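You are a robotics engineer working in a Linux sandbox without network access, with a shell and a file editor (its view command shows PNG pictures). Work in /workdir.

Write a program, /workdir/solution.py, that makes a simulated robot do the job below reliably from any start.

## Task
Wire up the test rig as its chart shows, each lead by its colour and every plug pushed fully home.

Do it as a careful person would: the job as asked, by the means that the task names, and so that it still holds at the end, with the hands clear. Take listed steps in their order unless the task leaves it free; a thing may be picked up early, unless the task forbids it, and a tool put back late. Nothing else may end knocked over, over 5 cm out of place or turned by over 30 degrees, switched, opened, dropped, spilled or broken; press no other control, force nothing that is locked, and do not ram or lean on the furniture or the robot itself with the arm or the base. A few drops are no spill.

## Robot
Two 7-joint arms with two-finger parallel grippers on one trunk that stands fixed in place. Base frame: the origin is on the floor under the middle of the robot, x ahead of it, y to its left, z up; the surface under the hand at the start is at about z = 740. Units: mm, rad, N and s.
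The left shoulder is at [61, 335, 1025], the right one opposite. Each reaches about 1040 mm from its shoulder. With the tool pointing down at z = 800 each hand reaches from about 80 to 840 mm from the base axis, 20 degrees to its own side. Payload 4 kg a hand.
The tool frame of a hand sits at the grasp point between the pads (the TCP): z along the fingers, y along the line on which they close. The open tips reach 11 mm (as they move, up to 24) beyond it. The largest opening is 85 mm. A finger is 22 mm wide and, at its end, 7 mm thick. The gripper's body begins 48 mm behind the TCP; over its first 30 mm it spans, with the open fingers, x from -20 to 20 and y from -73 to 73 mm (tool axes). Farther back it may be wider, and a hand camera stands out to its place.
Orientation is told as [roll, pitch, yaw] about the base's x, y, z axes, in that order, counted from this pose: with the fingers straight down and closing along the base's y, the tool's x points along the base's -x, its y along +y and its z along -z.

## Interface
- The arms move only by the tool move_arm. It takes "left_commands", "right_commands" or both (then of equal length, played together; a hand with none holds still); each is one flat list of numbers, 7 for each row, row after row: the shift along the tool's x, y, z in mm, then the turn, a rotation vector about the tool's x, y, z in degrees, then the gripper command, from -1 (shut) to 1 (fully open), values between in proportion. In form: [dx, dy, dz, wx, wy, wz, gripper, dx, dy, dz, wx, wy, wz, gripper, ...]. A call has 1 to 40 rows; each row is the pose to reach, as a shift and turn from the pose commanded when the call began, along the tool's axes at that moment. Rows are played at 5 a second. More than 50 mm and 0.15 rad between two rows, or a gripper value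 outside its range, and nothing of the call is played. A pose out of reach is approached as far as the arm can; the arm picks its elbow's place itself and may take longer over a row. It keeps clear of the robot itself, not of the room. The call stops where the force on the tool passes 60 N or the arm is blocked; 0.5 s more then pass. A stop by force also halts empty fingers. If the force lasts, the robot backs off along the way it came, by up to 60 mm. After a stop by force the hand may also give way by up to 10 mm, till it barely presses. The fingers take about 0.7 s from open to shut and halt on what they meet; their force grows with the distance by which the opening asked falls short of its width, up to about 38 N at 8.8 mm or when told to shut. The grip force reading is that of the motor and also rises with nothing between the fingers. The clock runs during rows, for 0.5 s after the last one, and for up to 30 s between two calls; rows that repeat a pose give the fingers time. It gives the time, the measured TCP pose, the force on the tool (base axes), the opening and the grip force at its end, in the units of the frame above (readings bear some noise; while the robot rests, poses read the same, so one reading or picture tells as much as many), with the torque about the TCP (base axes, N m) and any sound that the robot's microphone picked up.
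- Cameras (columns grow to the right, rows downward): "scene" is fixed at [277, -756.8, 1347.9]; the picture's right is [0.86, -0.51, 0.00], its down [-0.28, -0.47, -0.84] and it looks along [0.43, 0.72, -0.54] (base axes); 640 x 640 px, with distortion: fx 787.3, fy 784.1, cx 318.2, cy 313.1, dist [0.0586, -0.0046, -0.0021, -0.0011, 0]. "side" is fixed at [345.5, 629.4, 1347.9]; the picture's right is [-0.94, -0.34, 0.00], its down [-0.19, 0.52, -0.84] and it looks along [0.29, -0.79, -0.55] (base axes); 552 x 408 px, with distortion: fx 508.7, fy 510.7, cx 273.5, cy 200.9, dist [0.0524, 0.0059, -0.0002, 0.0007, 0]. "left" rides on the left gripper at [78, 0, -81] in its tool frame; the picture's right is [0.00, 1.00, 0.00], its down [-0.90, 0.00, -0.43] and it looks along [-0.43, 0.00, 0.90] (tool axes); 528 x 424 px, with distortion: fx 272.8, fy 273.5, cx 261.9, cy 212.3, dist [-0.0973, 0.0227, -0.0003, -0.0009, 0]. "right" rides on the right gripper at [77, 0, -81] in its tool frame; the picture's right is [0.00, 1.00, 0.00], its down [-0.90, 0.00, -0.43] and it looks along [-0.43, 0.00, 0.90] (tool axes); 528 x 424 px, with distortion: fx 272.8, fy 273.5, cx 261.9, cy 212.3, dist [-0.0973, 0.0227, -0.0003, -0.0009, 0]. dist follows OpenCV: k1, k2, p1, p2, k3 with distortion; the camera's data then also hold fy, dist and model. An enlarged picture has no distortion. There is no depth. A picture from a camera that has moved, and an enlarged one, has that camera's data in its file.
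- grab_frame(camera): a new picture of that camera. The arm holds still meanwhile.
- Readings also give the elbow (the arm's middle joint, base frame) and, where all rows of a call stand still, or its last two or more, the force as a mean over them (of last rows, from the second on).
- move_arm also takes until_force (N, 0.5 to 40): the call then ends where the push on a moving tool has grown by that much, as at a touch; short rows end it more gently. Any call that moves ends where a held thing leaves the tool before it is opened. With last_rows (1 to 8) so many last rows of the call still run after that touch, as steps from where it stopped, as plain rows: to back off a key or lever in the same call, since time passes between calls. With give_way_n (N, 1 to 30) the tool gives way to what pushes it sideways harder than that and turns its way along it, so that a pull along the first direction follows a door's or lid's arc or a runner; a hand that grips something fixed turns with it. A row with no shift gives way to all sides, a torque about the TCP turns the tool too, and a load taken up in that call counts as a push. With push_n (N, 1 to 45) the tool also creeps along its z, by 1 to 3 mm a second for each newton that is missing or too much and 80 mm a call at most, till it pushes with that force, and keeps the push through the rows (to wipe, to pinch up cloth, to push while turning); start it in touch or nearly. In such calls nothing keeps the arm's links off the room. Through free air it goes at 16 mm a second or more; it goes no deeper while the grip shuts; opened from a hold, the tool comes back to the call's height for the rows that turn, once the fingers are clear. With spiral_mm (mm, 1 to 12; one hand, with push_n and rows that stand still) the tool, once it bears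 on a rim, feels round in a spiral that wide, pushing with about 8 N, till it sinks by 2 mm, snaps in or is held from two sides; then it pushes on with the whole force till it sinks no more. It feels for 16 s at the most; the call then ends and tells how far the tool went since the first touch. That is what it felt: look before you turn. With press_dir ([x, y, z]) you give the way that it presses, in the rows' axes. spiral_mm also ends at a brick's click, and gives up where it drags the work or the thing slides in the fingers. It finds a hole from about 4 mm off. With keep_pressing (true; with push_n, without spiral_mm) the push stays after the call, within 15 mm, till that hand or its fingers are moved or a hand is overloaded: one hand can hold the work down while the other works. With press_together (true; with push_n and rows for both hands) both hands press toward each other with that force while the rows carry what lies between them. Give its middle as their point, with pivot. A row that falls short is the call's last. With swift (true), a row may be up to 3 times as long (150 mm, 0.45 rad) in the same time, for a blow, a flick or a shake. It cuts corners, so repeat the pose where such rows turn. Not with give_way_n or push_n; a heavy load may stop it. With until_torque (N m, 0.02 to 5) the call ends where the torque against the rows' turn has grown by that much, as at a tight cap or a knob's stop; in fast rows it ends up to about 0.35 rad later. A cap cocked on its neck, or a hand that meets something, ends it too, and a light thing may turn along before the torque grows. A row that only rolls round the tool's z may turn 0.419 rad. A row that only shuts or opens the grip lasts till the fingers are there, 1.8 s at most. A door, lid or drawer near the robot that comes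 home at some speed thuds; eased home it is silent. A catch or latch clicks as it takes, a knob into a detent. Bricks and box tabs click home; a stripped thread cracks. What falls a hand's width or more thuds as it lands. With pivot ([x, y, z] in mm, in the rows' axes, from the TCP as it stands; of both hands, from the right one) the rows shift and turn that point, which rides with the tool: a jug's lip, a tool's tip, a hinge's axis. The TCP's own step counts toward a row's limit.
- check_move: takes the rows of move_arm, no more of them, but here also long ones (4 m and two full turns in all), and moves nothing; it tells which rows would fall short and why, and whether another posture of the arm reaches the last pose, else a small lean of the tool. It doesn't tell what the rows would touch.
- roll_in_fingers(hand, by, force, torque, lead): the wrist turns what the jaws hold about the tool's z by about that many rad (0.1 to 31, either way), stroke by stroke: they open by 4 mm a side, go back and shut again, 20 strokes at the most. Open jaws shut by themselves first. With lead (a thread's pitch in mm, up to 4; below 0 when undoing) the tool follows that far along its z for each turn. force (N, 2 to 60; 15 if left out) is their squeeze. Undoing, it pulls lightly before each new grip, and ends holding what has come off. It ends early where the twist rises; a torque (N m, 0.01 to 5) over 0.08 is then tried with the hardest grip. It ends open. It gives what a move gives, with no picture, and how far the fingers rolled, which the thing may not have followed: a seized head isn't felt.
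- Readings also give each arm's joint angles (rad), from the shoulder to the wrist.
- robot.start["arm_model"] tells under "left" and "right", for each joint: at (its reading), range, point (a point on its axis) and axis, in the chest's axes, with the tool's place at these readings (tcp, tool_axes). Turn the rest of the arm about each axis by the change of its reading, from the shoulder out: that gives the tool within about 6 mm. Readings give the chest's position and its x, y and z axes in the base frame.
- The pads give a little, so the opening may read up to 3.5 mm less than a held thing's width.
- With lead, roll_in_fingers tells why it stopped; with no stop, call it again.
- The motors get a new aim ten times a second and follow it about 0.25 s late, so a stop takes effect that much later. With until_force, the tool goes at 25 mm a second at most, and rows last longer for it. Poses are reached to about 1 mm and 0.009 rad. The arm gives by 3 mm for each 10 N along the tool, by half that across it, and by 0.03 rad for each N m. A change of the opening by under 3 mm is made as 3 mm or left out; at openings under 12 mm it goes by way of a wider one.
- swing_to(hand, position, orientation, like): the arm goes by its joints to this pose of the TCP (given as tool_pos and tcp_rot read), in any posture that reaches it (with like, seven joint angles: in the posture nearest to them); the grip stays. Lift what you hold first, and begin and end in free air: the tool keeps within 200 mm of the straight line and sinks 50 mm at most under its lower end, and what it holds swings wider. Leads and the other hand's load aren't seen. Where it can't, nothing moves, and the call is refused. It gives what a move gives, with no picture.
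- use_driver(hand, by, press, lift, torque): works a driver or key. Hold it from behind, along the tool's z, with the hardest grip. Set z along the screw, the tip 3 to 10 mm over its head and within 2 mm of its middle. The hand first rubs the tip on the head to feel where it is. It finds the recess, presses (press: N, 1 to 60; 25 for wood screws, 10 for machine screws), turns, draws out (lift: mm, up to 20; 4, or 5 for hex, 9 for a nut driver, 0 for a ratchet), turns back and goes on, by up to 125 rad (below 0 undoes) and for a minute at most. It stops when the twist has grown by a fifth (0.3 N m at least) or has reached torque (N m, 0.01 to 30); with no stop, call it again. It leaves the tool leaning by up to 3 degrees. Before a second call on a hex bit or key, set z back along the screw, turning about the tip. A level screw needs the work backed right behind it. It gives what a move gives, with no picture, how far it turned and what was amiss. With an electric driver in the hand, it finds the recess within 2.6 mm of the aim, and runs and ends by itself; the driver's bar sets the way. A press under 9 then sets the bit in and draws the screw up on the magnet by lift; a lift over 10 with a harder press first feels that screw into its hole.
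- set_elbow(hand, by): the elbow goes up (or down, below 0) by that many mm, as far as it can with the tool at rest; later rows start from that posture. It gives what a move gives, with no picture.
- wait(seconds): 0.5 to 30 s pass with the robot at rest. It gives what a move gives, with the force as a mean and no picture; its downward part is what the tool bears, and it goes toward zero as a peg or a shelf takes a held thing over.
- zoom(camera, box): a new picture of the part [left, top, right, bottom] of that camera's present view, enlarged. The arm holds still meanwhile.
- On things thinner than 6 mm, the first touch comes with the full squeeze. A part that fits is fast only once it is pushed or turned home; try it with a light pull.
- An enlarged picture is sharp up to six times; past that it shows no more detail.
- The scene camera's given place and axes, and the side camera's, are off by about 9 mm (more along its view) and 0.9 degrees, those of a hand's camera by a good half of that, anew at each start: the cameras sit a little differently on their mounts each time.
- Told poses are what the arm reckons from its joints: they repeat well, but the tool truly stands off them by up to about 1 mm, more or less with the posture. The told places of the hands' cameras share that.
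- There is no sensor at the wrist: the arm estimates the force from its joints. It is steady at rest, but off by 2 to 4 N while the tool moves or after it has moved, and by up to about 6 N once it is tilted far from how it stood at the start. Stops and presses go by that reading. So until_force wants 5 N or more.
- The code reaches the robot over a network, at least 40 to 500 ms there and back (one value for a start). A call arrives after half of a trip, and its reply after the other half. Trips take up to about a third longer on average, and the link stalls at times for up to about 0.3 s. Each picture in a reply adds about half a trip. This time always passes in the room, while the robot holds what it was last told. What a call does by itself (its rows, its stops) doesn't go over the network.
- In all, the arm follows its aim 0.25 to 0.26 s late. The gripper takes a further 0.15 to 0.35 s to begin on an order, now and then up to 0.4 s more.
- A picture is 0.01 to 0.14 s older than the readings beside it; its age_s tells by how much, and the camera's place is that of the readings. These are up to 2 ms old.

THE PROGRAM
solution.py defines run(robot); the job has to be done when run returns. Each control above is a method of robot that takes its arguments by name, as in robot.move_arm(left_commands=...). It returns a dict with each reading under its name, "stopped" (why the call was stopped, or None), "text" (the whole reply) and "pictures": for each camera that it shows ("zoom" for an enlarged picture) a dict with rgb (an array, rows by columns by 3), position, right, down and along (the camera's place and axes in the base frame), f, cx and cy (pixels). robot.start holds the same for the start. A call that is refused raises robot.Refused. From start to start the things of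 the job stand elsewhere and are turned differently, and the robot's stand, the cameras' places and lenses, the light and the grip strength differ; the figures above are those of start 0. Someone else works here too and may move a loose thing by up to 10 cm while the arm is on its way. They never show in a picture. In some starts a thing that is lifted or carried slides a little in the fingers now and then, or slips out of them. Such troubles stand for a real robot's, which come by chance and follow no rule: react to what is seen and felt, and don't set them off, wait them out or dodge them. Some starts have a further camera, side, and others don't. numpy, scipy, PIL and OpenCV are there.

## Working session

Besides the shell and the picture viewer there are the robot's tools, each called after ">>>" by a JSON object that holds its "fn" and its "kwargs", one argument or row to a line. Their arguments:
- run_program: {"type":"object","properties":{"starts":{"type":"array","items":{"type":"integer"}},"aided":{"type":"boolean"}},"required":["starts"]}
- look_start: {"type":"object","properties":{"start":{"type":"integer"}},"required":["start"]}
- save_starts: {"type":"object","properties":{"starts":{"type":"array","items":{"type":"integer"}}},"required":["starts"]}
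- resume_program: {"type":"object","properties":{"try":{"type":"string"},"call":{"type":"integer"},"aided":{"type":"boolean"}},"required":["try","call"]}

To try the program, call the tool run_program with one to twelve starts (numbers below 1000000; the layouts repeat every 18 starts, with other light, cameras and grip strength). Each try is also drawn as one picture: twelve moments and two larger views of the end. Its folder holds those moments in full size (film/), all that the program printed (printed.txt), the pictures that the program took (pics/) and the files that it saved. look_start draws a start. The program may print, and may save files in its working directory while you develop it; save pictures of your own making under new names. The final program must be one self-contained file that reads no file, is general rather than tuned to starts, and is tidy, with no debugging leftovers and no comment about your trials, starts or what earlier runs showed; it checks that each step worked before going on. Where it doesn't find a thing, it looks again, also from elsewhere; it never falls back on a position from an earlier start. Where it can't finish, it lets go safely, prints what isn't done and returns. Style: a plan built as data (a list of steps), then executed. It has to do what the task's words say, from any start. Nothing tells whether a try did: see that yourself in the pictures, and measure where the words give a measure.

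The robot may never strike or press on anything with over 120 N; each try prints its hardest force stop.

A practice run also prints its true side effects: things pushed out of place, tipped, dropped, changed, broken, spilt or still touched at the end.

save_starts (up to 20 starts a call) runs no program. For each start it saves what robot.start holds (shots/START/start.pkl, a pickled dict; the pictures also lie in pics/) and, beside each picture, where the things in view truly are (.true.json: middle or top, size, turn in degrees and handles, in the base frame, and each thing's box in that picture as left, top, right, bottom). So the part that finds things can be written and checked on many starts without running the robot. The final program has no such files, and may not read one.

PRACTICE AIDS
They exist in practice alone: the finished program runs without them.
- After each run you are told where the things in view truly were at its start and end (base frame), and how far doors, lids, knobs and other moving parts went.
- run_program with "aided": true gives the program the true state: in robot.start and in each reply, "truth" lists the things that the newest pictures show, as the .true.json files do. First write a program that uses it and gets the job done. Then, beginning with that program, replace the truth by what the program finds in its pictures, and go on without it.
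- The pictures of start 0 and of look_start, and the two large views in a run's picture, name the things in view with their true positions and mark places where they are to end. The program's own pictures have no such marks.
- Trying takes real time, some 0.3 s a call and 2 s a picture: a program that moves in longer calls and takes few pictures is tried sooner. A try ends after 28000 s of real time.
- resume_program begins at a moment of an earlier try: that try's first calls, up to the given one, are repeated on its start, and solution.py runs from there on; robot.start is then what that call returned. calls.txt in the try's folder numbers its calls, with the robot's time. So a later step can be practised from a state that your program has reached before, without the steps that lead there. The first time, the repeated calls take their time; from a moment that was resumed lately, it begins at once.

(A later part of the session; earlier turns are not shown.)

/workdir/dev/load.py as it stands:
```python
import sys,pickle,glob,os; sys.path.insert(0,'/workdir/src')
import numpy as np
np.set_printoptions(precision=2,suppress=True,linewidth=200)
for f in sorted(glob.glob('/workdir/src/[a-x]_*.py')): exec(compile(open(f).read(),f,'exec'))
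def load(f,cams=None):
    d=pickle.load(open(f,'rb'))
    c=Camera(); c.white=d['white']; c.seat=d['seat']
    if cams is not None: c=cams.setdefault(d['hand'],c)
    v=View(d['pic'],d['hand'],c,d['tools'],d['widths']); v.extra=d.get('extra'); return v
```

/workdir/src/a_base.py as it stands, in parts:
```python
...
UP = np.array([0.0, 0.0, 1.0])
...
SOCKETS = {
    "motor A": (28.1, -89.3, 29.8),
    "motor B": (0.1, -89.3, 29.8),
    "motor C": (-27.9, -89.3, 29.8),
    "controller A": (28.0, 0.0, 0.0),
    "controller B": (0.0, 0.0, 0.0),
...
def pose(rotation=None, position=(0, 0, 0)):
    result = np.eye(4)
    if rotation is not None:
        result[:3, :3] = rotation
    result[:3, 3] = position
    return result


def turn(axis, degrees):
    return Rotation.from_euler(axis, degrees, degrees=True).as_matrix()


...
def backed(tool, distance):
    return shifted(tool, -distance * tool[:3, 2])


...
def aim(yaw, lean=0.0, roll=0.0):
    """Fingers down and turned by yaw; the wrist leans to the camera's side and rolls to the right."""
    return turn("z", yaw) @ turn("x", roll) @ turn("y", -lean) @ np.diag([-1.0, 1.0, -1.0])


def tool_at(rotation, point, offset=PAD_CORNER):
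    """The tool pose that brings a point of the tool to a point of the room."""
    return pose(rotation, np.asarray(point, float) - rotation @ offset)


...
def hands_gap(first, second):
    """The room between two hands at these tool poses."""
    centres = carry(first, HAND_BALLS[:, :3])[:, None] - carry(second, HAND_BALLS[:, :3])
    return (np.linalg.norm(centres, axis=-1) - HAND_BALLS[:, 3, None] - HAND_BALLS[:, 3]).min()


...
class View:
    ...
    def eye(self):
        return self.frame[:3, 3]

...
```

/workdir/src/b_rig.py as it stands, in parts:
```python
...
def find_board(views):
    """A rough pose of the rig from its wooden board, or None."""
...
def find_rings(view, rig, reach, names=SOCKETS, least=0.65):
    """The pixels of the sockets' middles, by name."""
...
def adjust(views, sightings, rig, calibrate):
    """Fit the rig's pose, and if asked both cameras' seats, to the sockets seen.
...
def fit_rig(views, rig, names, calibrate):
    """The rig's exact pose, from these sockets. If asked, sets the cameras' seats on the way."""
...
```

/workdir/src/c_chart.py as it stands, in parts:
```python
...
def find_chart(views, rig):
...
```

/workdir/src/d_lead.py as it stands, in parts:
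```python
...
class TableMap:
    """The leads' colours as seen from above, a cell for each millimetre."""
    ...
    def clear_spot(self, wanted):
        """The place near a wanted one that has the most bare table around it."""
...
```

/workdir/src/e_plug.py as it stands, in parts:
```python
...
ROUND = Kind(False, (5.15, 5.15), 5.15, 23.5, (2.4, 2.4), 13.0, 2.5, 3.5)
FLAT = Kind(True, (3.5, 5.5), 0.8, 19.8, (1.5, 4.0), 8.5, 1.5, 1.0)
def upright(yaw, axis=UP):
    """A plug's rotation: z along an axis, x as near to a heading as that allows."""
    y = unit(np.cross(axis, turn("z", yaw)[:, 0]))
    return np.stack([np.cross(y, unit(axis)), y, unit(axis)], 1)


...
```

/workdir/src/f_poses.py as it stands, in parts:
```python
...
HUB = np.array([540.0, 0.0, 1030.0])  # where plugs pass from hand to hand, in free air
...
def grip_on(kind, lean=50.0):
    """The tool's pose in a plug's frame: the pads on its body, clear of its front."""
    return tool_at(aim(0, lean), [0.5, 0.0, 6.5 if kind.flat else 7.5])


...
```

```bash
cd /workdir/dev && cat > t_rig2.py <<'E'
from load import *
import time
for d in sorted(glob.glob('/workdir/runs/013_*')+glob.glob('/workdir/runs/009_*')):
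    cams={}
    if '009' in d: w=[load(f,cams) for f in sorted(glob.glob(d+'/w_*.pkl'))]; vs=[load(f,cams) for f in sorted(glob.glob(d+'/s?_*.pkl'))]
    else: a=[load(f,cams) for f in sorted(glob.glob(d+'/*surveyrig*.pkl'))]; w,vs=a[:-8],a[-8:]
    for c in cams.values(): c.seat=np.eye(4)
    t0=time.time(); rig=fit_rig(vs,find_board(w),list(SOCKETS),True); S=[find_rings(v,rig,3.0) for v in vs]
    _,seats,m=adjust(vs,S,rig,True); print(d[14:],rig[:3,3],[len(s) for s in S],np.percentile(m,[50,90,100]),'%.1fs'%(time.time()-t0),end=' ')
    r2=fit_rig(vs,find_board(w),['receiver CH1','servo IN'],False); print((r2-rig)[:3,3],end=' ')
    if '013' in d:
        cv=[load(f,cams) for f in sorted(glob.glob(d+'/*readwiring*.pkl'))]; ch=find_chart(cv,rig); T=TableMap(w+cv,rig,ch,(640,-30),(340,520))
        print([T.clear_spot([rig[0,3]-190,s*130,740])[:2] for s in (1,-1)])
    else: print()
for kind,z in ((ROUND,132),(FLAT,124)):
    for hy in (45,40):
        hang=tool_at(aim(hy,30,20),HUB+turn('z',hy)@[-15,0,z])
        print(kind.flat,hy,[round(hands_gap(hang,pose(upright(-y),HUB+turn('z',-45)@[0,dy,dz])@grip_on(kind))) for y in (45,58) for dy,dz in ((0,0),(-15,10),(-35,10))])
holder=pose(upright(-45),HUB)@grip_on(ROUND); toward=-turn('z',45)[:,0]
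for y,l in ((58,44),(52,45),(48,45)):
    g=pose(upright(y,UP+.22*toward),HUB+45*toward-58*UP)@grip_on(ROUND,l); print(y,l,hands_gap(holder,g),hands_gap(holder,backed(g,75)))
E
python3 t_rig2.py
```

```text
009_start1 [716.28 -46.08 788.46] [7, 7, 7, 7, 7, 7, 7, 7] [0.21 0.39 0.57] 1.0s [ 0.02 -0.11 -0.09] 
009_start12 [613.79   4.62 789.61] [5, 7, 7, 7, 7, 7, 7, 7] [0.42 0.96 1.27] 1.0s [ 0.08 -0.35 -0.07] 
009_start13 [715.47 -96.67 788.89] [7, 7, 7, 7, 7, 7, 7, 7] [0.24 0.51 0.63] 1.3s [-0.02 -0.08  0.16] 
009_start14 [ 615.18 -145.32  789.56] [6, 7, 7, 7, 7, 7, 7, 7] [0.19 0.34 0.44] 1.2s [ 0.11 -0.12 -0.05] 
009_start16 [615.97   5.06 789.2 ] [6, 7, 7, 6, 7, 7, 7, 7] [0.21 0.43 0.57] 1.2s [-0.11 -0.04  0.02] 
009_start7 [614.55 -95.81 788.58] [6, 7, 7, 6, 7, 7, 7, 7] [0.26 0.46 0.92] 1.2s [-0.02 -0.01  0.16] 
013_start0 [664.71 -95.33 789.13] [6, 7, 7, 7, 7, 7, 7, 7] [0.14 0.43 0.49] 1.1s [ 0.02 -0.05 -0.01] [array([492., 267.]), array([467., -53.])]
013_start1 [715.74 -45.73 788.68] [7, 7, 7, 7, 7, 7, 7, 7] [0.24 0.58 0.73] 1.1s [-0.02 -0.04  0.07] [array([513.,  -8.]), array([518., -66.])]
013_start14 [ 614.82 -145.23  789.64] [6, 7, 7, 7, 8, 7, 7, 7] [0.13 0.26 0.37] 1.1s [ 0.11 -0.03 -0.07] [array([475., 196.]), array([ 450., -104.])]
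013_start2 [664.58 -45.54 789.87] [7, 7, 7, 7, 7, 7, 7, 7] [0.26 0.8  1.11] 1.2s [ 0.12 -0.17 -0.08] [array([459.,   3.]), array([463., -42.])]
013_start3 [664.28 -44.92 789.17] [6, 7, 7, 7, 8, 7, 7, 7] [0.34 0.63 1.1 ] 1.0s [ 0.15 -0.24 -0.03] [array([474., 130.]), array([ 474., -130.])]
013_start4 [664.5  -46.01 789.25] [6, 7, 7, 7, 7, 7, 7, 7] [0.27 0.57 0.74] 1.0s [ 0.1  -0.21 -0.16] [array([473., 123.]), array([ 473., -121.])]
False 45 [23, 21, 25, 26, 20, 20]
False 40 [22, 20, 24, 25, 19, 19]
True 45 [22, 21, 23, 25, 20, 19]
True 40 [21, 20, 21, 24, 19, 19]
58 44 40.5767506948945 68.74569471425573
52 45 41.403409477086754 68.37661509931785
48 45 41.82761923596341 67.05561263565933
```

>>> {"fn": "run_program", "kwargs": {
  "starts": [1,2,3,4,5,6,7,8,12,13,14,16],
  "aided": true
}}

```text
start 1: the program ran to its end; ended at 520 s after 488 calls; force stops 0; side effects: rig purple b is still touched; picture: runs/014_start1/film.png
truly, at the start (base frame, mm): blue lead middle [829.0, -321.0, 743.0]; blue plug middle [787.0, -255.0, 745.0], turned 17.0 degrees; blue plug middle [827.0, -243.0, 745.0], turned 17.0 degrees; yellow lead middle [716.0, -294.0, 743.0]; yellow plug middle [689.0, -220.0, 745.0], turned 5.0 degrees; yellow plug middle [731.0, -217.0, 745.0], turned 5.0 degrees; orange lead middle [598.0, -225.0, 743.0]; orange plug middle [572.0, -151.0, 745.0], turned 4.0 degrees; orange plug middle [614.0, -148.0, 745.0], turned 4.0 degrees; green lead middle [720.0, 282.0, 742.0]; green plug middle [723.0, 208.0, 743.0], turned 20.0 degrees; green plug middle [763.0, 222.0, 743.0], turned 20.0 degrees; purple lead middle [526.0, 162.0, 742.0]; purple plug middle [535.0, 89.0, 743.0], turned 23.0 degrees; purple plug middle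 [574.0, 105.0, 743.0], turned 23.0 degrees
truly, at the end (base frame, mm): blue lead middle [744.0, -81.0, 880.0]; blue plug middle [743.0, -134.0, 824.0], turned 20.0 degrees; blue plug middle [743.0, -45.0, 793.0], turned 61.0 degrees; yellow lead middle [716.0, -81.0, 880.0]; yellow plug middle [715.0, -134.0, 824.0], turned 17.0 degrees; yellow plug middle [715.0, -45.0, 794.0], turned 59.0 degrees; orange lead middle [688.0, -82.0, 880.0]; orange plug middle [687.0, -134.0, 823.0], turned 19.0 degrees; orange plug middle [687.0, -45.0, 793.0], turned 60.0 degrees; green lead middle [720.0, 282.0, 742.0]; green plug middle [723.0, 208.0, 743.0], turned 20.0 degrees; green plug middle [763.0, 222.0, 743.0], turned 20.0 degrees; purple lead middle [523.0, -14.0, 1046.0]; purple plug middle [520.0, -22.0, 923.0], turned -82.0 degrees; purple plug middle [510.0, -45.0, 1104.0], turned -82.0 degrees; motor heatsink middle [610.0, 500.0, 749.0], turned -90.0 degrees
wn: the right hand fell short of its aim
  344s laydown: the right hand fell short of its aim
  348s laydown: the right hand fell short of its aim
  352s laydown: the right hand fell short of its aim
  355s laydown: the right hand fell short of its aim
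  359s laydown: the right hand fell short of its aim
  363s laydown: the right hand fell short of its aim
  367s laydown: the right hand fell short of its aim
  371s laydown: the right hand fell short of its aim
  375s laydown: the right hand fell short of its aim
  379s laydown: the right hand fell short of its aim
  383s laydown: the right hand fell short of its aim
  386s laydown: the right hand fell short of its aim
  390s laydown: the right hand fell short of its aim
  394s laydown: the right hand fell short of its aim
  398s laydown: the right hand fell short of its aim
  402s laydown: the right hand fell short of its aim
  406s laydown: the right hand fell short of its aim
  410s laydown: the right hand fell short of its aim
  413s laydown: the right hand fell short of its aim
  417s laydown: the right hand fell short of its aim
  421s laydown: the right hand fell short of its aim
  425s laydown: the right hand fell short of its aim
  429s laydown: the right hand fell short of its aim
  433s laydown: the right hand fell short of its aim
  437s laydown: the right hand fell short of its aim
  441s laydown: the right hand fell short of its aim
  445s laydown: the right hand fell short of its aim
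  449s laydown: the right hand fell short of its aim
  453s laydown: the right hand fell short of its aim
  457s laydown: the right hand fell short of its aim
  461s laydown: the right hand fell short of its aim
  465s laydown: the right hand fell short of its aim
  469s laydown: the right hand fell short of its aim
  472s laydown: the right hand fell short of its aim
  476s laydown: the right hand fell short of its aim
  480s laydown: the right hand fell short of its aim
  484s laydown: the right hand fell short of its aim
  488s laydown: the right hand fell short of its aim
  492s laydown: the right hand fell short of its aim
  497s laydown: the right hand fell short of its aim
  501s laydown: the right hand fell short of its aim
  505s laydown: the right hand fell short of its aim
  508s laydown: the right hand fell short of its aim
  512s laydown: the right hand fell short of its aim
  516s laydown: the right hand fell short of its aim
  520s laydown: the right hand fell short of its aim
HOME [2, 2, 2, 0, 0]

start 2: the program ran to its end; ended at 937 s after 641 calls; force stops 0; side effects: none; picture: runs/014_start2/film.png
truly, at the start (base frame, mm): blue lead middle [874.0, -287.0, 743.0]; blue plug middle [854.0, -212.0, 745.0], turned 0.0 degrees; blue plug middle [896.0, -212.0, 745.0], turned 0.0 degrees; yellow lead middle [649.0, -353.0, 743.0]; yellow plug middle [632.0, -276.0, 745.0], turned -3.0 degrees; yellow plug middle [674.0, -278.0, 745.0], turned -2.0 degrees; orange lead middle [522.0, -208.0, 743.0]; orange plug middle [504.0, -132.0, 745.0], turned -2.0 degrees; orange plug middle [546.0, -134.0, 745.0], turned -2.0 degrees; green lead middle [714.0, 264.0, 742.0]; green plug middle [697.0, 191.0, 743.0], turned 3.0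 degrees; green plug middle [739.0, 194.0, 743.0], turned 3.0 degrees; purple lead middle [524.0, 163.0, 742.0]; purple plug middle [465.0, 118.0, 743.0], turned -37.0 degrees; purple plug middle [498.0, 93.0, 743.0], turned -37.0 degrees
truly, at the end (base frame, mm): blue lead middle [695.0, -81.0, 880.0]; blue plug middle [693.0, -134.0, 824.0], turned 17.0 degrees; blue plug middle [693.0, -45.0, 793.0], turned 56.0 degrees; yellow lead middle [667.0, -82.0, 880.0]; yellow plug middle [665.0, -134.0, 824.0], turned 15.0 degrees; yellow plug middle [665.0, -45.0, 794.0], turned 53.0 degrees; orange lead middle [641.0, -82.0, 880.0]; orange plug middle [637.0, -134.0, 824.0], turned 13.0 degrees; orange plug middle [637.0, -45.0, 794.0], turned 52.0 degrees; green lead middle [466.0, 26.0, 748.0]; green plug middle [439.0, -7.0, 746.0], turned 72.0 degrees; green plug middle [468.0, -24.0, 747.0], turned -12.0 degrees; purple lead middle [543.0, -66.0, 745.0]; purple plug middle [493.0, 23.0, 745.0], turned -123.0 degrees; purple plug middle [491.0, -104.0, 746.0], turned -152.0 degrees; motor heatsink middle [560.0, 500.0, 749.0], turned -90.0 degrees

                                                                                                                                                      
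                                                                                                                                                      
                                                                                                                                                      
                                                                                                                                                      
                                                                                                                                                      
                                                                                                                                                      
                                                                                                                                                      

SETBACKS
  408s pluginL: the purple plug and receiver CH2 can't be seen together
  415s pluginL: the purple plug and receiver CH2 can't be seen together
  422s pluginL: the purple plug and receiver CH2 can't be seen together
  494s pluginL: the purple plug and receiver CH2 can't be seen together
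  502s pluginL: the purple plug and receiver CH2 can't be seen together
  508s pluginL: the purple plug and receiver CH2 can't be seen together
  542s takesecond: the left hand fell short of its aim
  557s takesecond: the left hand fell short of its aim
  571s takesecond: the left hand fell short of its aim
  587s pickup: the purple lead lies where it can't be gripped
  590s pickup: the purple lead lies where it can't be gripped
  592s pickup: the purple lead lies where it can't be gripped
  666s pluginL: the green plug and servo IN can't be seen together
  672s pluginL: the green plug and servo IN can't be seen together
  693s pluginL: the green plug and servo IN can't be seen together
  732s measureplugs: the hands would touch
  732s measureplugs: the hands would touch
  732s measureplugs: the hands would touch
  812s takesecond: the green plug does not come to rest
  842s takesecond: the green plug does not come to rest
  864s measureplugs: the green plug sits badly in the right hand
  877s takesecond: the hands would touch
  912s takefirst: the hands would touch
  916s takefirst: the hands would touch
HOME [2, 2, 2, 0, 0]

start 3: the program ran to its end; ended at 551 s after 493 calls; force stops 0; side effects: rig purple b is still touched; picture: runs/014_start3/film.png
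truly, at the start (base frame, mm): blue lead middle [786.0, -311.0, 743.0]; blue plug middle [809.0, -237.0, 745.0], turned -33.0 degrees; blue plug middle [844.0, -259.0, 745.0], turned -33.0 degrees; yellow lead middle [690.0, -301.0, 743.0]; yellow plug middle [662.0, -228.0, 745.0], turned 5.0 degrees; yellow plug middle [704.0, -224.0, 745.0], turned 5.0 degrees; orange lead middle [567.0, -316.0, 743.0]; orange plug middle [541.0, -242.0, 745.0], turned 3.0 degrees; orange plug middle [583.0, -239.0, 745.0], turned 3.0 degrees; green lead middle [688.0, 295.0, 742.0]; green plug middle [694.0, 222.0, 743.0], turned 22.0 degrees; green plug middle [733.0, 237.0, 743.0], turned 22.0 degrees; purple lead middle [564.0, 303.0, 742.0]; purple plug middle [548.0, 231.0, 743.0], turned 4.0 degrees; purple plug middle [590.0, 234.0, 743.0], turned 4.0 degrees
truly, at the end (base frame, mm): blue lead middle [694.0, -82.0, 880.0]; blue plug middle [693.0, -134.0, 824.0], turned 17.0 degrees; blue plug middle [693.0, -45.0, 793.0], turned 57.0 degrees; yellow lead middle [666.0, -82.0, 880.0]; yellow plug middle [665.0, -134.0, 823.0], turned 16.0 degrees; yellow plug middle [665.0, -45.0, 793.0], turned 55.0 degrees; orange lead middle [638.0, -82.0, 880.0]; orange plug middle [637.0, -134.0, 823.0], turned 17.0 degrees; orange plug middle [637.0, -45.0, 793.0], turned 55.0 degrees; green lead middle [688.0, 295.0, 742.0]; green plug middle [694.0, 222.0, 743.0], turned 22.0 degrees; green plug middle [733.0, 237.0, 743.0], turned 22.0 degrees; purple lead middle [499.0, -51.0, 1044.0]; purple plug middle [493.0, -56.0, 920.0], turned -110.0 degrees; purple plug middle [479.0, -83.0, 1105.0], turned -84.0 degrees; motor heatsink middle [560.0, 500.0, 749.0], turned -90.0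 degrees
wn: the right hand fell short of its aim
  365s laydown: the right hand fell short of its aim
  369s laydown: the right hand fell short of its aim
  373s laydown: the right hand fell short of its aim
  378s laydown: the right hand fell short of its aim
  382s laydown: the right hand fell short of its aim
  386s laydown: the right hand fell short of its aim
  390s laydown: the right hand fell short of its aim
  394s laydown: the right hand fell short of its aim
  399s laydown: the right hand fell short of its aim
  403s laydown: the right hand fell short of its aim
  407s laydown: the right hand fell short of its aim
  411s laydown: the right hand fell short of its aim
  415s laydown: the right hand fell short of its aim
  419s laydown: the right hand fell short of its aim
  423s laydown: the right hand fell short of its aim
  428s laydown: the right hand fell short of its aim
  432s laydown: the right hand fell short of its aim
  436s laydown: the right hand fell short of its aim
  440s laydown: the right hand fell short of its aim
  444s laydown: the right hand fell short of its aim
  448s laydown: the right hand fell short of its aim
  452s laydown: the right hand fell short of its aim
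  456s laydown: the right hand fell short of its aim
  460s laydown: the right hand fell short of its aim
  464s laydown: the right hand fell short of its aim
  468s laydown: the right hand fell short of its aim
  473s laydown: the right hand fell short of its aim
  477s laydown: the right hand fell short of its aim
  481s laydown: the right hand fell short of its aim
  485s laydown: the right hand fell short of its aim
  489s laydown: the right hand fell short of its aim
  494s laydown: the right hand fell short of its aim
  498s laydown: the right hand fell short of its aim
  502s laydown: the right hand fell short of its aim
  506s laydown: the right hand fell short of its aim
  510s laydown: the right hand fell short of its aim
  514s laydown: the right hand fell short of its aim
  518s laydown: the right hand fell short of its aim
  522s laydown: the right hand fell short of its aim
  526s laydown: the right hand fell short of its aim
  530s laydown: the right hand fell short of its aim
  534s laydown: the right hand fell short of its aim
  538s laydown: the right hand fell short of its aim
  543s laydown: the right hand fell short of its aim
  547s laydown: the right hand fell short of its aim
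  551s laydown: the right hand fell short of its aim
HOME [2, 2, 2, 0, 0]

start 4: the program ran to its end; ended at 625 s after 503 calls; force stops 0; side effects: rig purple b is still touched; picture: runs/014_start4/film.png
truly, at the start (base frame, mm): blue lead middle [796.0, -353.0, 743.0]; blue plug middle [761.0, -284.0, 745.0], turned 11.0 degrees; blue plug middle [802.0, -275.0, 745.0], turned 12.0 degrees; yellow lead middle [662.0, -299.0, 743.0]; yellow plug middle [643.0, -223.0, 745.0], turned -1.0 degrees; yellow plug middle [685.0, -224.0, 745.0], turned -1.0 degrees; orange lead middle [481.0, -280.0, 743.0]; orange plug middle [511.0, -207.0, 745.0], turned -38.0 degrees; orange plug middle [544.0, -233.0, 745.0], turned -38.0 degrees; green lead middle [713.0, 288.0, 742.0]; green plug middle [696.0, 216.0, 743.0], turned 3.0 degrees; green plug middle [737.0, 219.0, 743.0], turned 3.0 degrees; purple lead middle [523.0, 283.0, 742.0]; purple plug middle [521.0, 209.0, 743.0], turned 15.0 degrees; purple plug middle [562.0, 220.0, 743.0], turned 15.0 degrees; motor heatsink middle [560.0, 500.0, 749.0], turned -90.0 degrees
truly, at the end (base frame, mm): blue lead middle [696.0, -81.0, 880.0]; blue plug middle [693.0, -134.0, 824.0], turned 16.0 degrees; blue plug middle [693.0, -45.0, 793.0], turned 56.0 degrees; yellow lead middle [668.0, -82.0, 880.0]; yellow plug middle [665.0, -134.0, 824.0], turned 19.0 degrees; yellow plug middle [665.0, -45.0, 793.0], turned 62.0 degrees; orange lead middle [640.0, -81.0, 880.0]; orange plug middle [637.0, -134.0, 824.0], turned 13.0 degrees; orange plug middle [637.0, -45.0, 794.0], turned 52.0 degrees; green lead middle [713.0, 288.0, 742.0]; green plug middle [696.0, 216.0, 743.0],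 turned 3.0 degrees; green plug middle [737.0, 219.0, 743.0], turned 3.0 degrees; purple lead middle [500.0, -41.0, 1042.0]; purple plug middle [497.0, -45.0, 918.0], turned -104.0 degrees; purple plug middle [480.0, -75.0, 1102.0], turned -84.0 degrees; motor heatsink middle [560.0, 500.0, 749.0], turned -90.0 degrees
wn: the right hand fell short of its aim
  416s laydown: the right hand fell short of its aim
  420s laydown: the right hand fell short of its aim
  425s laydown: the right hand fell short of its aim
  430s laydown: the right hand fell short of its aim
  434s laydown: the right hand fell short of its aim
  439s laydown: the right hand fell short of its aim
  444s laydown: the right hand fell short of its aim
  448s laydown: the right hand fell short of its aim
  453s laydown: the right hand fell short of its aim
  458s laydown: the right hand fell short of its aim
  462s laydown: the right hand fell short of its aim
  467s laydown: the right hand fell short of its aim
  471s laydown: the right hand fell short of its aim
  476s laydown: the right hand fell short of its aim
  481s laydown: the right hand fell short of its aim
  485s laydown: the right hand fell short of its aim
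  490s laydown: the right hand fell short of its aim
  494s laydown: the right hand fell short of its aim
  499s laydown: the right hand fell short of its aim
  504s laydown: the right hand fell short of its aim
  508s laydown: the right hand fell short of its aim
  513s laydown: the right hand fell short of its aim
  517s laydown: the right hand fell short of its aim
  522s laydown: the right hand fell short of its aim
  527s laydown: the right hand fell short of its aim
  531s laydown: the right hand fell short of its aim
  536s laydown: the right hand fell short of its aim
  541s laydown: the right hand fell short of its aim
  546s laydown: the right hand fell short of its aim
  550s laydown: the right hand fell short of its aim
  554s laydown: the right hand fell short of its aim
  559s laydown: the right hand fell short of its aim
  564s laydown: the right hand fell short of its aim
  568s laydown: the right hand fell short of its aim
  573s laydown: the right hand fell short of its aim
  578s laydown: the right hand fell short of its aim
  582s laydown: the right hand fell short of its aim
  587s laydown: the right hand fell short of its aim
  592s laydown: the right hand fell short of its aim
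  596s laydown: the right hand fell short of its aim
  601s laydown: the right hand fell short of its aim
  606s laydown: the right hand fell short of its aim
  610s laydown: the right hand fell short of its aim
  615s laydown: the right hand fell short of its aim
  620s laydown: the right hand fell short of its aim
  624s laydown: the right hand fell short of its aim
HOME [2, 2, 2, 0, 0]

start 5: the program ran to its end; ended at 637 s after 517 calls; force stops 0; side effects: rig purple b is still touched; picture: runs/014_start5/film.png
truly, at the start (base frame, mm): blue lead middle [850.0, -382.0, 743.0]; blue plug middle [794.0, -328.0, 745.0], turned 31.0 degrees; blue plug middle [830.0, -306.0, 745.0], turned 31.0 degrees; yellow lead middle [506.0, -247.0, 743.0]; yellow plug middle [531.0, -173.0, 745.0], turned -34.0 degrees; yellow plug middle [566.0, -196.0, 745.0], turned -33.0 degrees; orange lead middle [439.0, -256.0, 743.0]; orange plug middle [435.0, -178.0, 745.0], turned -13.0 degrees; orange plug middle [476.0, -187.0, 745.0], turned -13.0 degrees; green lead middle [655.0, 231.0, 743.0]; green plug middle [674.0, 166.0, 743.0], turned 37.0 degrees; green plug middle [704.0, 172.0, 743.0], turned 28.0 degrees; purple lead middle [613.0, 205.0, 743.0]; purple plug middle [591.0, 135.0, 743.0], turned -1.0 degrees; purple plug middle [630.0, 133.0, 744.0], turned -4.0 degrees
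truly, at the end (base frame, mm): blue lead middle [696.0, -131.0, 880.0]; blue plug middle [693.0, -183.0, 824.0], turned 14.0 degrees; blue plug middle [693.0, -95.0, 794.0], turned 54.0 degrees; yellow lead middle [668.0, -132.0, 880.0]; yellow plug middle [665.0, -184.0, 824.0], turned 14.0 degrees; yellow plug middle [665.0, -95.0, 793.0], turned 53.0 degrees; orange lead middle [641.0, -132.0, 880.0]; orange plug middle [637.0, -184.0, 824.0], turned 14.0 degrees; orange plug middle [637.0, -95.0, 794.0], turned 52.0 degrees; green lead middle [695.0, 137.0, 748.0]; green plug middle [648.0, 196.0, 743.0], turned -126.0 degrees; green plug middle [626.0, 159.0, 744.0], turned -127.0 degrees; purple lead middle [504.0, -4.0, 1040.0]; purple plug middle [499.0, -11.0, 915.0], turned -125.0 degrees; purple plug middle [475.0, -35.0, 1103.0], turned -91.0 degrees; motor heatsink middle [560.0, 450.0, 749.0], turned -90.0 degrees
wn: the right hand fell short of its aim
  480s laydown: the right hand fell short of its aim
  484s laydown: the right hand fell short of its aim
  487s laydown: the right hand fell short of its aim
  491s laydown: the right hand fell short of its aim
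  494s laydown: the right hand fell short of its aim
  498s laydown: the right hand fell short of its aim
  501s laydown: the right hand fell short of its aim
  505s laydown: the right hand fell short of its aim
  508s laydown: the right hand fell short of its aim
  512s laydown: the right hand fell short of its aim
  515s laydown: the right hand fell short of its aim
  519s laydown: the right hand fell short of its aim
  522s laydown: the right hand fell short of its aim
  526s laydown: the right hand fell short of its aim
  529s laydown: the right hand fell short of its aim
  533s laydown: the right hand fell short of its aim
  536s laydown: the right hand fell short of its aim
  540s laydown: the right hand fell short of its aim
  544s laydown: the right hand fell short of its aim
  547s laydown: the right hand fell short of its aim
  550s laydown: the right hand fell short of its aim
  554s laydown: the right hand fell short of its aim
  557s laydown: the right hand fell short of its aim
  560s laydown: the right hand fell short of its aim
  564s laydown: the right hand fell short of its aim
  568s laydown: the right hand fell short of its aim
  571s laydown: the right hand fell short of its aim
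  574s laydown: the right hand fell short of its aim
  578s laydown: the right hand fell short of its aim
  582s laydown: the right hand fell short of its aim
  585s laydown: the right hand fell short of its aim
  588s laydown: the right hand fell short of its aim
  592s laydown: the right hand fell short of its aim
  595s laydown: the right hand fell short of its aim
  599s laydown: the right hand fell short of its aim
  602s laydown: the right hand fell short of its aim
  606s laydown: the right hand fell short of its aim
  609s laydown: the right hand fell short of its aim
  613s laydown: the right hand fell short of its aim
  616s laydown: the right hand fell short of its aim
  620s laydown: the right hand fell short of its aim
  623s laydown: the right hand fell short of its aim
  626s laydown: the right hand fell short of its aim
  630s laydown: the right hand fell short of its aim
  634s laydown: the right hand fell short of its aim
  637s laydown: the right hand fell short of its aim
HOME [2, 2, 2, 0, 0]

start 6: the program ran to its end; ended at 625 s after 493 calls; force stops 0; side effects: rig purple b is still touched; picture: runs/014_start6/film.png
truly, at the start (base frame, mm): blue lead middle [769.0, -263.0, 743.0]; blue plug middle [757.0, -186.0, 745.0], turned -6.0 degrees; blue plug middle [799.0, -191.0, 745.0], turned -6.0 degrees; yellow lead middle [628.0, -254.0, 743.0]; yellow plug middle [640.0, -177.0, 745.0], turned -24.0 degrees; yellow plug middle [679.0, -194.0, 745.0], turned -24.0 degrees; orange lead middle [564.0, -244.0, 743.0]; orange plug middle [559.0, -166.0, 745.0], turned -12.0 degrees; orange plug middle [601.0, -174.0, 745.0], turned -12.0 degrees; green lead middle [696.0, 313.0, 742.0]; green plug middle [691.0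, 239.0, 743.0], turned 13.0 degrees; green plug middle [732.0, 248.0, 743.0], turned 13.0 degrees; purple lead middle [527.0, 261.0, 742.0]; purple plug middle [514.0, 188.0, 743.0], turned 6.0 degrees; purple plug middle [556.0, 193.0, 743.0], turned 6.0 degrees
truly, at the end (base frame, mm): blue lead middle [694.0, -31.0, 880.0]; blue plug middle [693.0, -84.0, 824.0], turned 26.0 degrees; blue plug middle [693.0, 5.0, 793.0], turned 68.0 degrees; yellow lead middle [669.0, -32.0, 880.0]; yellow plug middle [665.0, -84.0, 824.0], turned 20.0 degrees; yellow plug middle [665.0, 5.0, 794.0], turned 61.0 degrees; orange lead middle [637.0, -32.0, 880.0]; orange plug middle [637.0, -84.0, 824.0], turned 17.0 degrees; orange plug middle [637.0, 5.0, 794.0], turned 55.0 degrees; green lead middle [696.0, 313.0, 742.0]; green plug middle [691.0, 239.0, 743.0], turned 13.0 degrees; green plug middle [732.0, 248.0, 743.0], turned 13.0 degrees; purple lead middle [500.0, -45.0, 1042.0]; purple plug middle [495.0, -52.0, 918.0], turned -103.0 degrees; purple plug middle [483.0, -77.0, 1102.0], turned -84.0 degrees; motor heatsink middle [560.0, 550.0, 749.0], turned -90.0 degrees
wn: the right hand fell short of its aim
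  413s laydown: the right hand fell short of its aim
  418s laydown: the right hand fell short of its aim
  422s laydown: the right hand fell short of its aim
  427s laydown: the right hand fell short of its aim
  432s laydown: the right hand fell short of its aim
  437s laydown: the right hand fell short of its aim
  442s laydown: the right hand fell short of its aim
  446s laydown: the right hand fell short of its aim
  451s laydown: the right hand fell short of its aim
  456s laydown: the right hand fell short of its aim
  461s laydown: the right hand fell short of its aim
  466s laydown: the right hand fell short of its aim
  470s laydown: the right hand fell short of its aim
  475s laydown: the right hand fell short of its aim
  480s laydown: the right hand fell short of its aim
  484s laydown: the right hand fell short of its aim
  489s laydown: the right hand fell short of its aim
  493s laydown: the right hand fell short of its aim
  498s laydown: the right hand fell short of its aim
  503s laydown: the right hand fell short of its aim
  508s laydown: the right hand fell short of its aim
  512s laydown: the right hand fell short of its aim
  516s laydown: the right hand fell short of its aim
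  521s laydown: the right hand fell short of its aim
  526s laydown: the right hand fell short of its aim
  530s laydown: the right hand fell short of its aim
  535s laydown: the right hand fell short of its aim
  540s laydown: the right hand fell short of its aim
  545s laydown: the right hand fell short of its aim
  550s laydown: the right hand fell short of its aim
  554s laydown: the right hand fell short of its aim
  559s laydown: the right hand fell short of its aim
  564s laydown: the right hand fell short of its aim
  568s laydown: the right hand fell short of its aim
  573s laydown: the right hand fell short of its aim
  578s laydown: the right hand fell short of its aim
  582s laydown: the right hand fell short of its aim
  587s laydown: the right hand fell short of its aim
  592s laydown: the right hand fell short of its aim
  597s laydown: the right hand fell short of its aim
  601s laydown: the right hand fell short of its aim
  606s laydown: the right hand fell short of its aim
  611s laydown: the right hand fell short of its aim
  615s laydown: the right hand fell short of its aim
  620s laydown: the right hand fell short of its aim
  625s laydown: the right hand fell short of its aim
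HOME [2, 2, 2, 0, 0]

start 7: the program ran to its end; ended at 884 s after 839 calls; force stops 0; side effects: none; picture: runs/014_start7/film.png
truly, at the start (base frame, mm): blue lead middle [752.0, -362.0, 743.0]; blue plug middle [753.0, -284.0, 745.0], turned -16.0 degrees; blue plug middle [793.0, -295.0, 745.0], turned -16.0 degrees; yellow lead middle [492.0, -306.0, 743.0]; yellow plug middle [471.0, -231.0, 745.0], turned 0.0 degrees; yellow plug middle [513.0, -231.0, 745.0], turned 1.0 degrees; orange lead middle [492.0, -378.0, 745.0]; orange plug middle [452.0, -310.0, 745.0], turned 16.0 degrees; orange plug middle [494.0, -300.0, 745.0], turned 13.0 degrees; green lead middle [639.0, 254.0, 742.0]; green plug middle [635.0, 180.0, 743.0], turned 14.0 degrees; green plug middle [675.0, 190.0, 743.0], turned 14.0 degrees; purple lead middle [410.0, 143.0, 742.0]; purple plug middle [429.0, 71.0, 743.0], turned 31.0 degrees; purple plug middle [465.0, 93.0, 743.0], turned 31.0 degrees
truly, at the end (base frame, mm): blue lead middle [644.0, -131.0, 880.0]; blue plug middle [643.0, -184.0, 824.0], turned 17.0 degrees; blue plug middle [643.0, -95.0, 793.0], turned 60.0 degrees; yellow lead middle [617.0, -133.0, 880.0]; yellow plug middle [615.0, -184.0, 823.0], turned 14.0 degrees; yellow plug middle [615.0, -95.0, 793.0], turned 54.0 degrees; orange lead middle [589.0, -132.0, 880.0]; orange plug middle [587.0, -184.0, 824.0], turned 11.0 degrees; orange plug middle [587.0, -95.0, 794.0], turned 54.0 degrees; green lead middle [461.0, -131.0, 744.0]; green plug middle [481.0, -36.0, 744.0], turned -32.0 degrees; green plug middle [518.0, -136.0, 744.0], turned 7.0 degrees; purple lead middle [467.0, -96.0, 746.0]; purple plug middle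 [451.0, -156.0, 748.0], turned -104.0 degrees; purple plug middle [416.0, -19.0, 746.0], turned -28.0 degrees; motor heatsink middle [510.0, 450.0, 749.0], turned -90.0 degrees
                                                                                                                  
                                                                                                                                                      
                                                                                                                                                      
                                                                                                                                                      
                                                                                                                                                      
                                                                                                                                                      
                                                                                                                                                      

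SETBACKS
  104s pickup: the fingers did not get the yellow cord
  258s pluginL: the orange plug and controller C can't be seen together
  360s pluginL: the purple plug and receiver CH2 can't be seen together
  366s pluginL: the purple plug and receiver CH2 can't be seen together
  372s pluginL: the purple plug and receiver CH2 can't be seen together
  386s unplugR: there is no purple plug in controller RX
  429s takesecond: the right hand fell short of its aim
  436s takesecond: the right hand fell short of its aim
  444s takesecond: the right hand fell short of its aim
  457s pickup: the purple lead lies where it can't be gripped
  459s pickup: the purple lead lies where it can't be gripped
  462s pickup: the purple lead lies where it can't be gripped
  464s pickup: the purple lead lies where it can't be gripped
  467s pickup: the purple lead lies where it can't be gripped
  512s pluginR: the left hand fell short of its aim
  516s pluginR: the left hand fell short of its aim
  523s pluginR: the left hand fell short of its aim
  575s pickup: the green lead is not in sight
  614s pickup: the green lead is not in sight
  650s pickup: the green lead is not in sight
  693s pickup: the green lead is not in sight
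  729s pickup: the green lead is not in sight
  764s pickup: the green lead is not in sight
  799s pickup: the green lead is not in sight
  835s pickup: the green lead is not in sight
  878s pickup: the green lead is not in sight
HOME [2, 2, 2, 0, 0]

start 8: the program ran to its end; ended at 534 s after 495 calls; force stops 0; side effects: rig purple b is still touched; picture: runs/014_start8/film.png
truly, at the start (base frame, mm): blue lead middle [774.0, -252.0, 743.0]; blue plug middle [776.0, -174.0, 745.0], turned -17.0 degrees; blue plug middle [816.0, -187.0, 745.0], turned -17.0 degrees; yellow lead middle [585.0, -266.0, 743.0]; yellow plug middle [567.0, -190.0, 745.0], turned -2.0 degrees; yellow plug middle [609.0, -191.0, 745.0], turned -2.0 degrees; orange lead middle [432.0, -184.0, 743.0]; orange plug middle [430.0, -106.0, 745.0], turned -14.0 degrees; orange plug middle [471.0, -116.0, 745.0], turned -14.0 degrees; green lead middle [653.0, 336.0, 742.0]; green plug middle [632.0, 265.0, 743.0], turned 0.0 degrees; green plug middle [674.0, 265.0, 743.0], turned 0.0 degrees; purple lead middle [464.0, 288.0, 742.0]; purple plug middle [429.0, 222.0, 743.0], turned -12.0 degrees; purple plug middle [470.0, 214.0, 743.0], turned -12.0 degrees
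truly, at the end (base frame, mm): blue lead middle [644.0, -31.0, 880.0]; blue plug middle [643.0, -84.0, 824.0], turned 17.0 degrees; blue plug middle [643.0, 5.0, 793.0], turned 60.0 degrees; yellow lead middle [617.0, -31.0, 880.0]; yellow plug middle [615.0, -84.0, 824.0], turned 19.0 degrees; yellow plug middle [615.0, 5.0, 793.0], turned 59.0 degrees; orange lead middle [590.0, -31.0, 880.0]; orange plug middle [587.0, -83.0, 824.0], turned 10.0 degrees; orange plug middle [587.0, 5.0, 794.0], turned 50.0 degrees; green lead middle [653.0, 336.0, 742.0]; green plug middle [632.0, 265.0, 743.0], turned 0.0 degrees; green plug middle [674.0, 265.0, 743.0], turned 0.0 degrees; purple lead middle [489.0, 11.0, 1046.0]; purple plug middle [485.0, 1.0, 922.0], turned -105.0 degrees; purple plug middle [470.0, -18.0, 1106.0], turned -82.0 degrees; motor heatsink middle [510.0, 550.0, 749.0], turned -90.0 degrees
wn: the right hand fell short of its aim
  356s laydown: the right hand fell short of its aim
  359s laydown: the right hand fell short of its aim
  363s laydown: the right hand fell short of its aim
  367s laydown: the right hand fell short of its aim
  371s laydown: the right hand fell short of its aim
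  375s laydown: the right hand fell short of its aim
  379s laydown: the right hand fell short of its aim
  383s laydown: the right hand fell short of its aim
  387s laydown: the right hand fell short of its aim
  391s laydown: the right hand fell short of its aim
  395s laydown: the right hand fell short of its aim
  399s laydown: the right hand fell short of its aim
  403s laydown: the right hand fell short of its aim
  407s laydown: the right hand fell short of its aim
  411s laydown: the right hand fell short of its aim
  415s laydown: the right hand fell short of its aim
  419s laydown: the right hand fell short of its aim
  423s laydown: the right hand fell short of its aim
  427s laydown: the right hand fell short of its aim
  431s laydown: the right hand fell short of its aim
  435s laydown: the right hand fell short of its aim
  439s laydown: the right hand fell short of its aim
  443s laydown: the right hand fell short of its aim
  447s laydown: the right hand fell short of its aim
  451s laydown: the right hand fell short of its aim
  455s laydown: the right hand fell short of its aim
  459s laydown: the right hand fell short of its aim
  463s laydown: the right hand fell short of its aim
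  467s laydown: the right hand fell short of its aim
  471s laydown: the right hand fell short of its aim
  475s laydown: the right hand fell short of its aim
  479s laydown: the right hand fell short of its aim
  482s laydown: the right hand fell short of its aim
  486s laydown: the right hand fell short of its aim
  490s laydown: the right hand fell short of its aim
  494s laydown: the right hand fell short of its aim
  498s laydown: the right hand fell short of its aim
  502s laydown: the right hand fell short of its aim
  506s laydown: the right hand fell short of its aim
  510s laydown: the right hand fell short of its aim
  514s laydown: the right hand fell short of its aim
  518s laydown: the right hand fell short of its aim
  522s laydown: the right hand fell short of its aim
  526s laydown: the right hand fell short of its aim
  530s laydown: the right hand fell short of its aim
  534s laydown: the right hand fell short of its aim
HOME [2, 2, 2, 0, 0]

start 12: the program ran to its end; ended at 603 s after 491 calls; force stops 0; side effects: rig purple b is still touched; picture: runs/014_start12/film.png
truly, at the start (base frame, mm): blue lead middle [721.0, -309.0, 743.0]; blue plug middle [679.0, -243.0, 745.0], turned 18.0 degrees; blue plug middle [719.0, -230.0, 745.0], turned 18.0 degrees; yellow lead middle [503.0, -171.0, 743.0]; yellow plug middle [477.0, -97.0, 745.0], turned 4.0 degrees; yellow plug middle [519.0, -94.0, 745.0], turned 4.0 degrees; orange lead middle [502.0, -306.0, 743.0]; orange plug middle [505.0, -229.0, 748.0], turned -18.0 degrees; orange plug middle [547.0, -241.0, 745.0], turned -20.0 degrees; green lead middle [780.0, 302.0, 742.0]; green plug middle [756.0, 232.0, 743.0], turned -2.0 degrees; green plug middle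 [798.0, 231.0, 743.0], turned -2.0 degrees; purple lead middle [512.0, 300.0, 742.0]; purple plug middle [499.0, 228.0, 743.0], turned 6.0 degrees; purple plug middle [541.0, 232.0, 743.0], turned 6.0 degrees; wiring chart middle [855.0, -32.0, 873.0], turned -92.0 degrees
truly, at the end (base frame, mm): blue lead middle [644.0, -31.0, 880.0]; blue plug middle [643.0, -84.0, 824.0], turned 17.0 degrees; blue plug middle [643.0, 5.0, 794.0], turned 56.0 degrees; yellow lead middle [618.0, -31.0, 880.0]; yellow plug middle [615.0, -84.0, 824.0], turned 19.0 degrees; yellow plug middle [615.0, 5.0, 794.0], turned 57.0 degrees; orange lead middle [591.0, -32.0, 880.0]; orange plug middle [587.0, -83.0, 824.0], turned 13.0 degrees; orange plug middle [587.0, 5.0, 794.0], turned 51.0 degrees; green lead middle [780.0, 302.0, 742.0]; green plug middle [756.0, 232.0, 743.0], turned -2.0 degrees; green plug middle [798.0, 231.0, 743.0], turned -2.0 degrees; purple lead middle [441.0, -61.0, 1044.0]; purple plug middle [436.0, -69.0, 920.0], turned -109.0 degrees; purple plug middle [422.0, -92.0, 1105.0], turned -86.0 degrees; motor heatsink middle [510.0, 550.0, 749.0], turned -90.0 degrees
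wn: the right hand fell short of its aim
  397s laydown: the right hand fell short of its aim
  402s laydown: the right hand fell short of its aim
  406s laydown: the right hand fell short of its aim
  411s laydown: the right hand fell short of its aim
  416s laydown: the right hand fell short of its aim
  420s laydown: the right hand fell short of its aim
  425s laydown: the right hand fell short of its aim
  429s laydown: the right hand fell short of its aim
  434s laydown: the right hand fell short of its aim
  439s laydown: the right hand fell short of its aim
  443s laydown: the right hand fell short of its aim
  448s laydown: the right hand fell short of its aim
  452s laydown: the right hand fell short of its aim
  457s laydown: the right hand fell short of its aim
  462s laydown: the right hand fell short of its aim
  466s laydown: the right hand fell short of its aim
  471s laydown: the right hand fell short of its aim
  475s laydown: the right hand fell short of its aim
  480s laydown: the right hand fell short of its aim
  484s laydown: the right hand fell short of its aim
  489s laydown: the right hand fell short of its aim
  494s laydown: the right hand fell short of its aim
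  498s laydown: the right hand fell short of its aim
  503s laydown: the right hand fell short of its aim
  507s laydown: the right hand fell short of its aim
  512s laydown: the right hand fell short of its aim
  516s laydown: the right hand fell short of its aim
  521s laydown: the right hand fell short of its aim
  525s laydown: the right hand fell short of its aim
  530s laydown: the right hand fell short of its aim
  534s laydown: the right hand fell short of its aim
  539s laydown: the right hand fell short of its aim
  544s laydown: the right hand fell short of its aim
  548s laydown: the right hand fell short of its aim
  553s laydown: the right hand fell short of its aim
  557s laydown: the right hand fell short of its aim
  562s laydown: the right hand fell short of its aim
  566s laydown: the right hand fell short of its aim
  571s laydown: the right hand fell short of its aim
  575s laydown: the right hand fell short of its aim
  580s laydown: the right hand fell short of its aim
  584s laydown: the right hand fell short of its aim
  589s laydown: the right hand fell short of its aim
  594s laydown: the right hand fell short of its aim
  599s laydown: the right hand fell short of its aim
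  603s laydown: the right hand fell short of its aim
HOME [2, 2, 2, 0, 0]

start 13: the program ran to its end; ended at 950 s after 560 calls; force stops 0; side effects: none; picture: runs/014_start13/film.png
truly, at the start (base frame, mm): blue lead middle [804.0, -363.0, 743.0]; blue plug middle [779.0, -290.0, 745.0], turned 3.0 degrees; blue plug middle [821.0, -287.0, 745.0], turned 3.0 degrees; yellow lead middle [717.0, -408.0, 743.0]; yellow plug middle [698.0, -332.0, 745.0], turned -2.0 degrees; yellow plug middle [740.0, -333.0, 745.0], turned -1.0 degrees; orange lead middle [623.0, -260.0, 755.0]; orange plug middle [575.0, -204.0, 746.0], turned 29.0 degrees; orange plug middle [611.0, -184.0, 746.0], turned 29.0 degrees; green lead middle [797.0, 218.0, 742.0]; green plug middle [743.0, 167.0, 743.0], turned -29.0 degrees; green plug middle [780.0, 146.0, 743.0], turned -29.0 degrees; purple lead middle [575.0, 140.0, 742.0]; purple plug middle [583.0, 66.0, 743.0], turned 22.0 degrees; purple plug middle [620.0, 81.0, 743.0], turned 21.0 degrees
truly, at the end (base frame, mm): blue lead middle [745.0, -131.0, 880.0]; blue plug middle [743.0, -184.0, 824.0], turned 16.0 degrees; blue plug middle [743.0, -95.0, 793.0], turned 60.0 degrees; yellow lead middle [715.0, -132.0, 880.0]; yellow plug middle [715.0, -184.0, 824.0], turned 15.0 degrees; yellow plug middle [715.0, -95.0, 793.0], turned 55.0 degrees; orange lead middle [623.0, -260.0, 755.0]; orange plug middle [575.0, -204.0, 746.0], turned 29.0 degrees; orange plug middle [611.0, -184.0, 746.0], turned 29.0 degrees; green lead middle [516.0, -141.0, 749.0]; green plug middle [526.0, -95.0, 746.0], turned -88.0 degrees; green plug middle [510.0, -113.0, 746.0], turned 83.0 degrees; purple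 lead middle [710.0, 5.0, 847.0]; purple plug middle [680.0, 26.0, 778.0], turned -90.0 degrees; purple plug middle [693.0, -41.0, 794.0], turned -90.0 degrees; motor heatsink middle [610.0, 450.0, 749.0], turned -90.0 degrees
           
                                                                                                                                                      
                                                                                                                                                      
                                                                                                                                                      
                                                                                                                                                      
                                                                                                                                                      
                                                                                                                                                      
                                                                                                                                                      

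SETBACKS
  295s pickup: the orange lead is no longer where it was
  310s pickup: the orange lead is no longer where it was
  321s pickup: the orange lead is no longer where it was
  332s pickup: the orange lead is no longer where it was
  342s pickup: the orange lead is no longer where it was
  353s pickup: the orange lead is no longer where it was
  364s pickup: the orange lead is no longer where it was
  375s pickup: the orange lead is no longer where it was
  385s pickup: the orange lead is no longer where it was
  396s pickup: the orange lead is no longer where it was
  407s pickup: the orange lead is no longer where it was
  419s pickup: the orange lead is no longer where it was
  515s pluginL: the purple plug and receiver CH2 can't be seen together
  619s pluginR: the green plug and receiver CH1 can't be seen together
  632s measureplugs: the green plug sits badly in the right hand
  659s measureplugs: the hands would touch
  659s measureplugs: the hands would touch
  745s takesecond: the fingers did not get the green plug
  758s takesecond: the left hand fell short of its aim
  776s takesecond: the fingers did not get the green plug
  813s takefirst: the hands would touch
  833s takefirst: the fingers did not get the green plug
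  838s takefirst: the hands would touch
  908s takefirst: the fingers did not get the green plug
  928s takefirst: the fingers did not get the green plug
HOME [2, 2, 0, 2, 0]

start 14: the program ran to its end; ended at 517 s after 459 calls; force stops 0; side effects: none; picture: runs/014_start14/film.png
truly, at the start (base frame, mm): blue lead middle [743.0, -455.0, 743.0]; blue plug middle [713.0, -383.0, 745.0], turned 7.0 degrees; blue plug middle [755.0, -378.0, 745.0], turned 7.0 degrees; yellow lead middle [617.0, -448.0, 743.0]; yellow plug middle [614.0, -370.0, 745.0], turned -14.0 degrees; yellow plug middle [655.0, -380.0, 745.0], turned -14.0 degrees; orange lead middle [440.0, -334.0, 743.0]; orange plug middle [396.0, -269.0, 745.0], turned 18.0 degrees; orange plug middle [436.0, -255.0, 745.0], turned 18.0 degrees; green lead middle [735.0, 127.0, 742.0]; green plug middle [679.0, 79.0, 743.0], turned -32.0 degrees; green plug middle [715.0, 56.0, 743.0], turned -32.0 degrees; purple lead middle [445.0, 74.0, 742.0]; purple plug middle [461.0, 1.0, 743.0], turned 28.0 degrees; purple plug middle [498.0, 21.0, 743.0], turned 28.0 degrees; motor heatsink middle [510.0, 400.0, 749.0], turned -90.0 degrees
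truly, at the end (base frame, mm): blue lead middle [646.0, -181.0, 880.0]; blue plug middle [643.0, -234.0, 824.0], turned 15.0 degrees; blue plug middle [643.0, -145.0, 794.0], turned 56.0 degrees; yellow lead middle [619.0, -181.0, 880.0]; yellow plug middle [615.0, -234.0, 824.0], turned 25.0 degrees; yellow plug middle [615.0, -145.0, 794.0], turned 69.0 degrees; orange lead middle [591.0, -182.0, 880.0]; orange plug middle [587.0, -234.0, 823.0], turned 14.0 degrees; orange plug middle [587.0, -145.0, 794.0], turned 52.0 degrees; green lead middle [622.0, -8.0, 854.0]; green plug middle [655.0, 22.0, 808.0], turned -90.0 degrees; green plug middle [580.0, 6.0, 778.0], turned -89.0 degrees; purple lead middle [608.0, -45.0, 848.0]; purple plug middle [580.0, -24.0, 778.0], turned -89.0 degrees; purple plug middle [593.0, -91.0, 794.0], turned -90.0 degrees; motor heatsink middle [510.0, 400.0, 749.0], turned -90.0 degrees
/100', '71/103']
    margins [((-0.02, 7), 1436), ((0.33, 4), 1443)]
[513 s c446 p111] stand_clear  [] w 17.9 17.9
    margins [((-0.01, 7), 1440), ((0.0, 5), 1443)]
done: all leads are plugged in as the chart shows
                                                                                                                                                      
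                                                                                                                                                      
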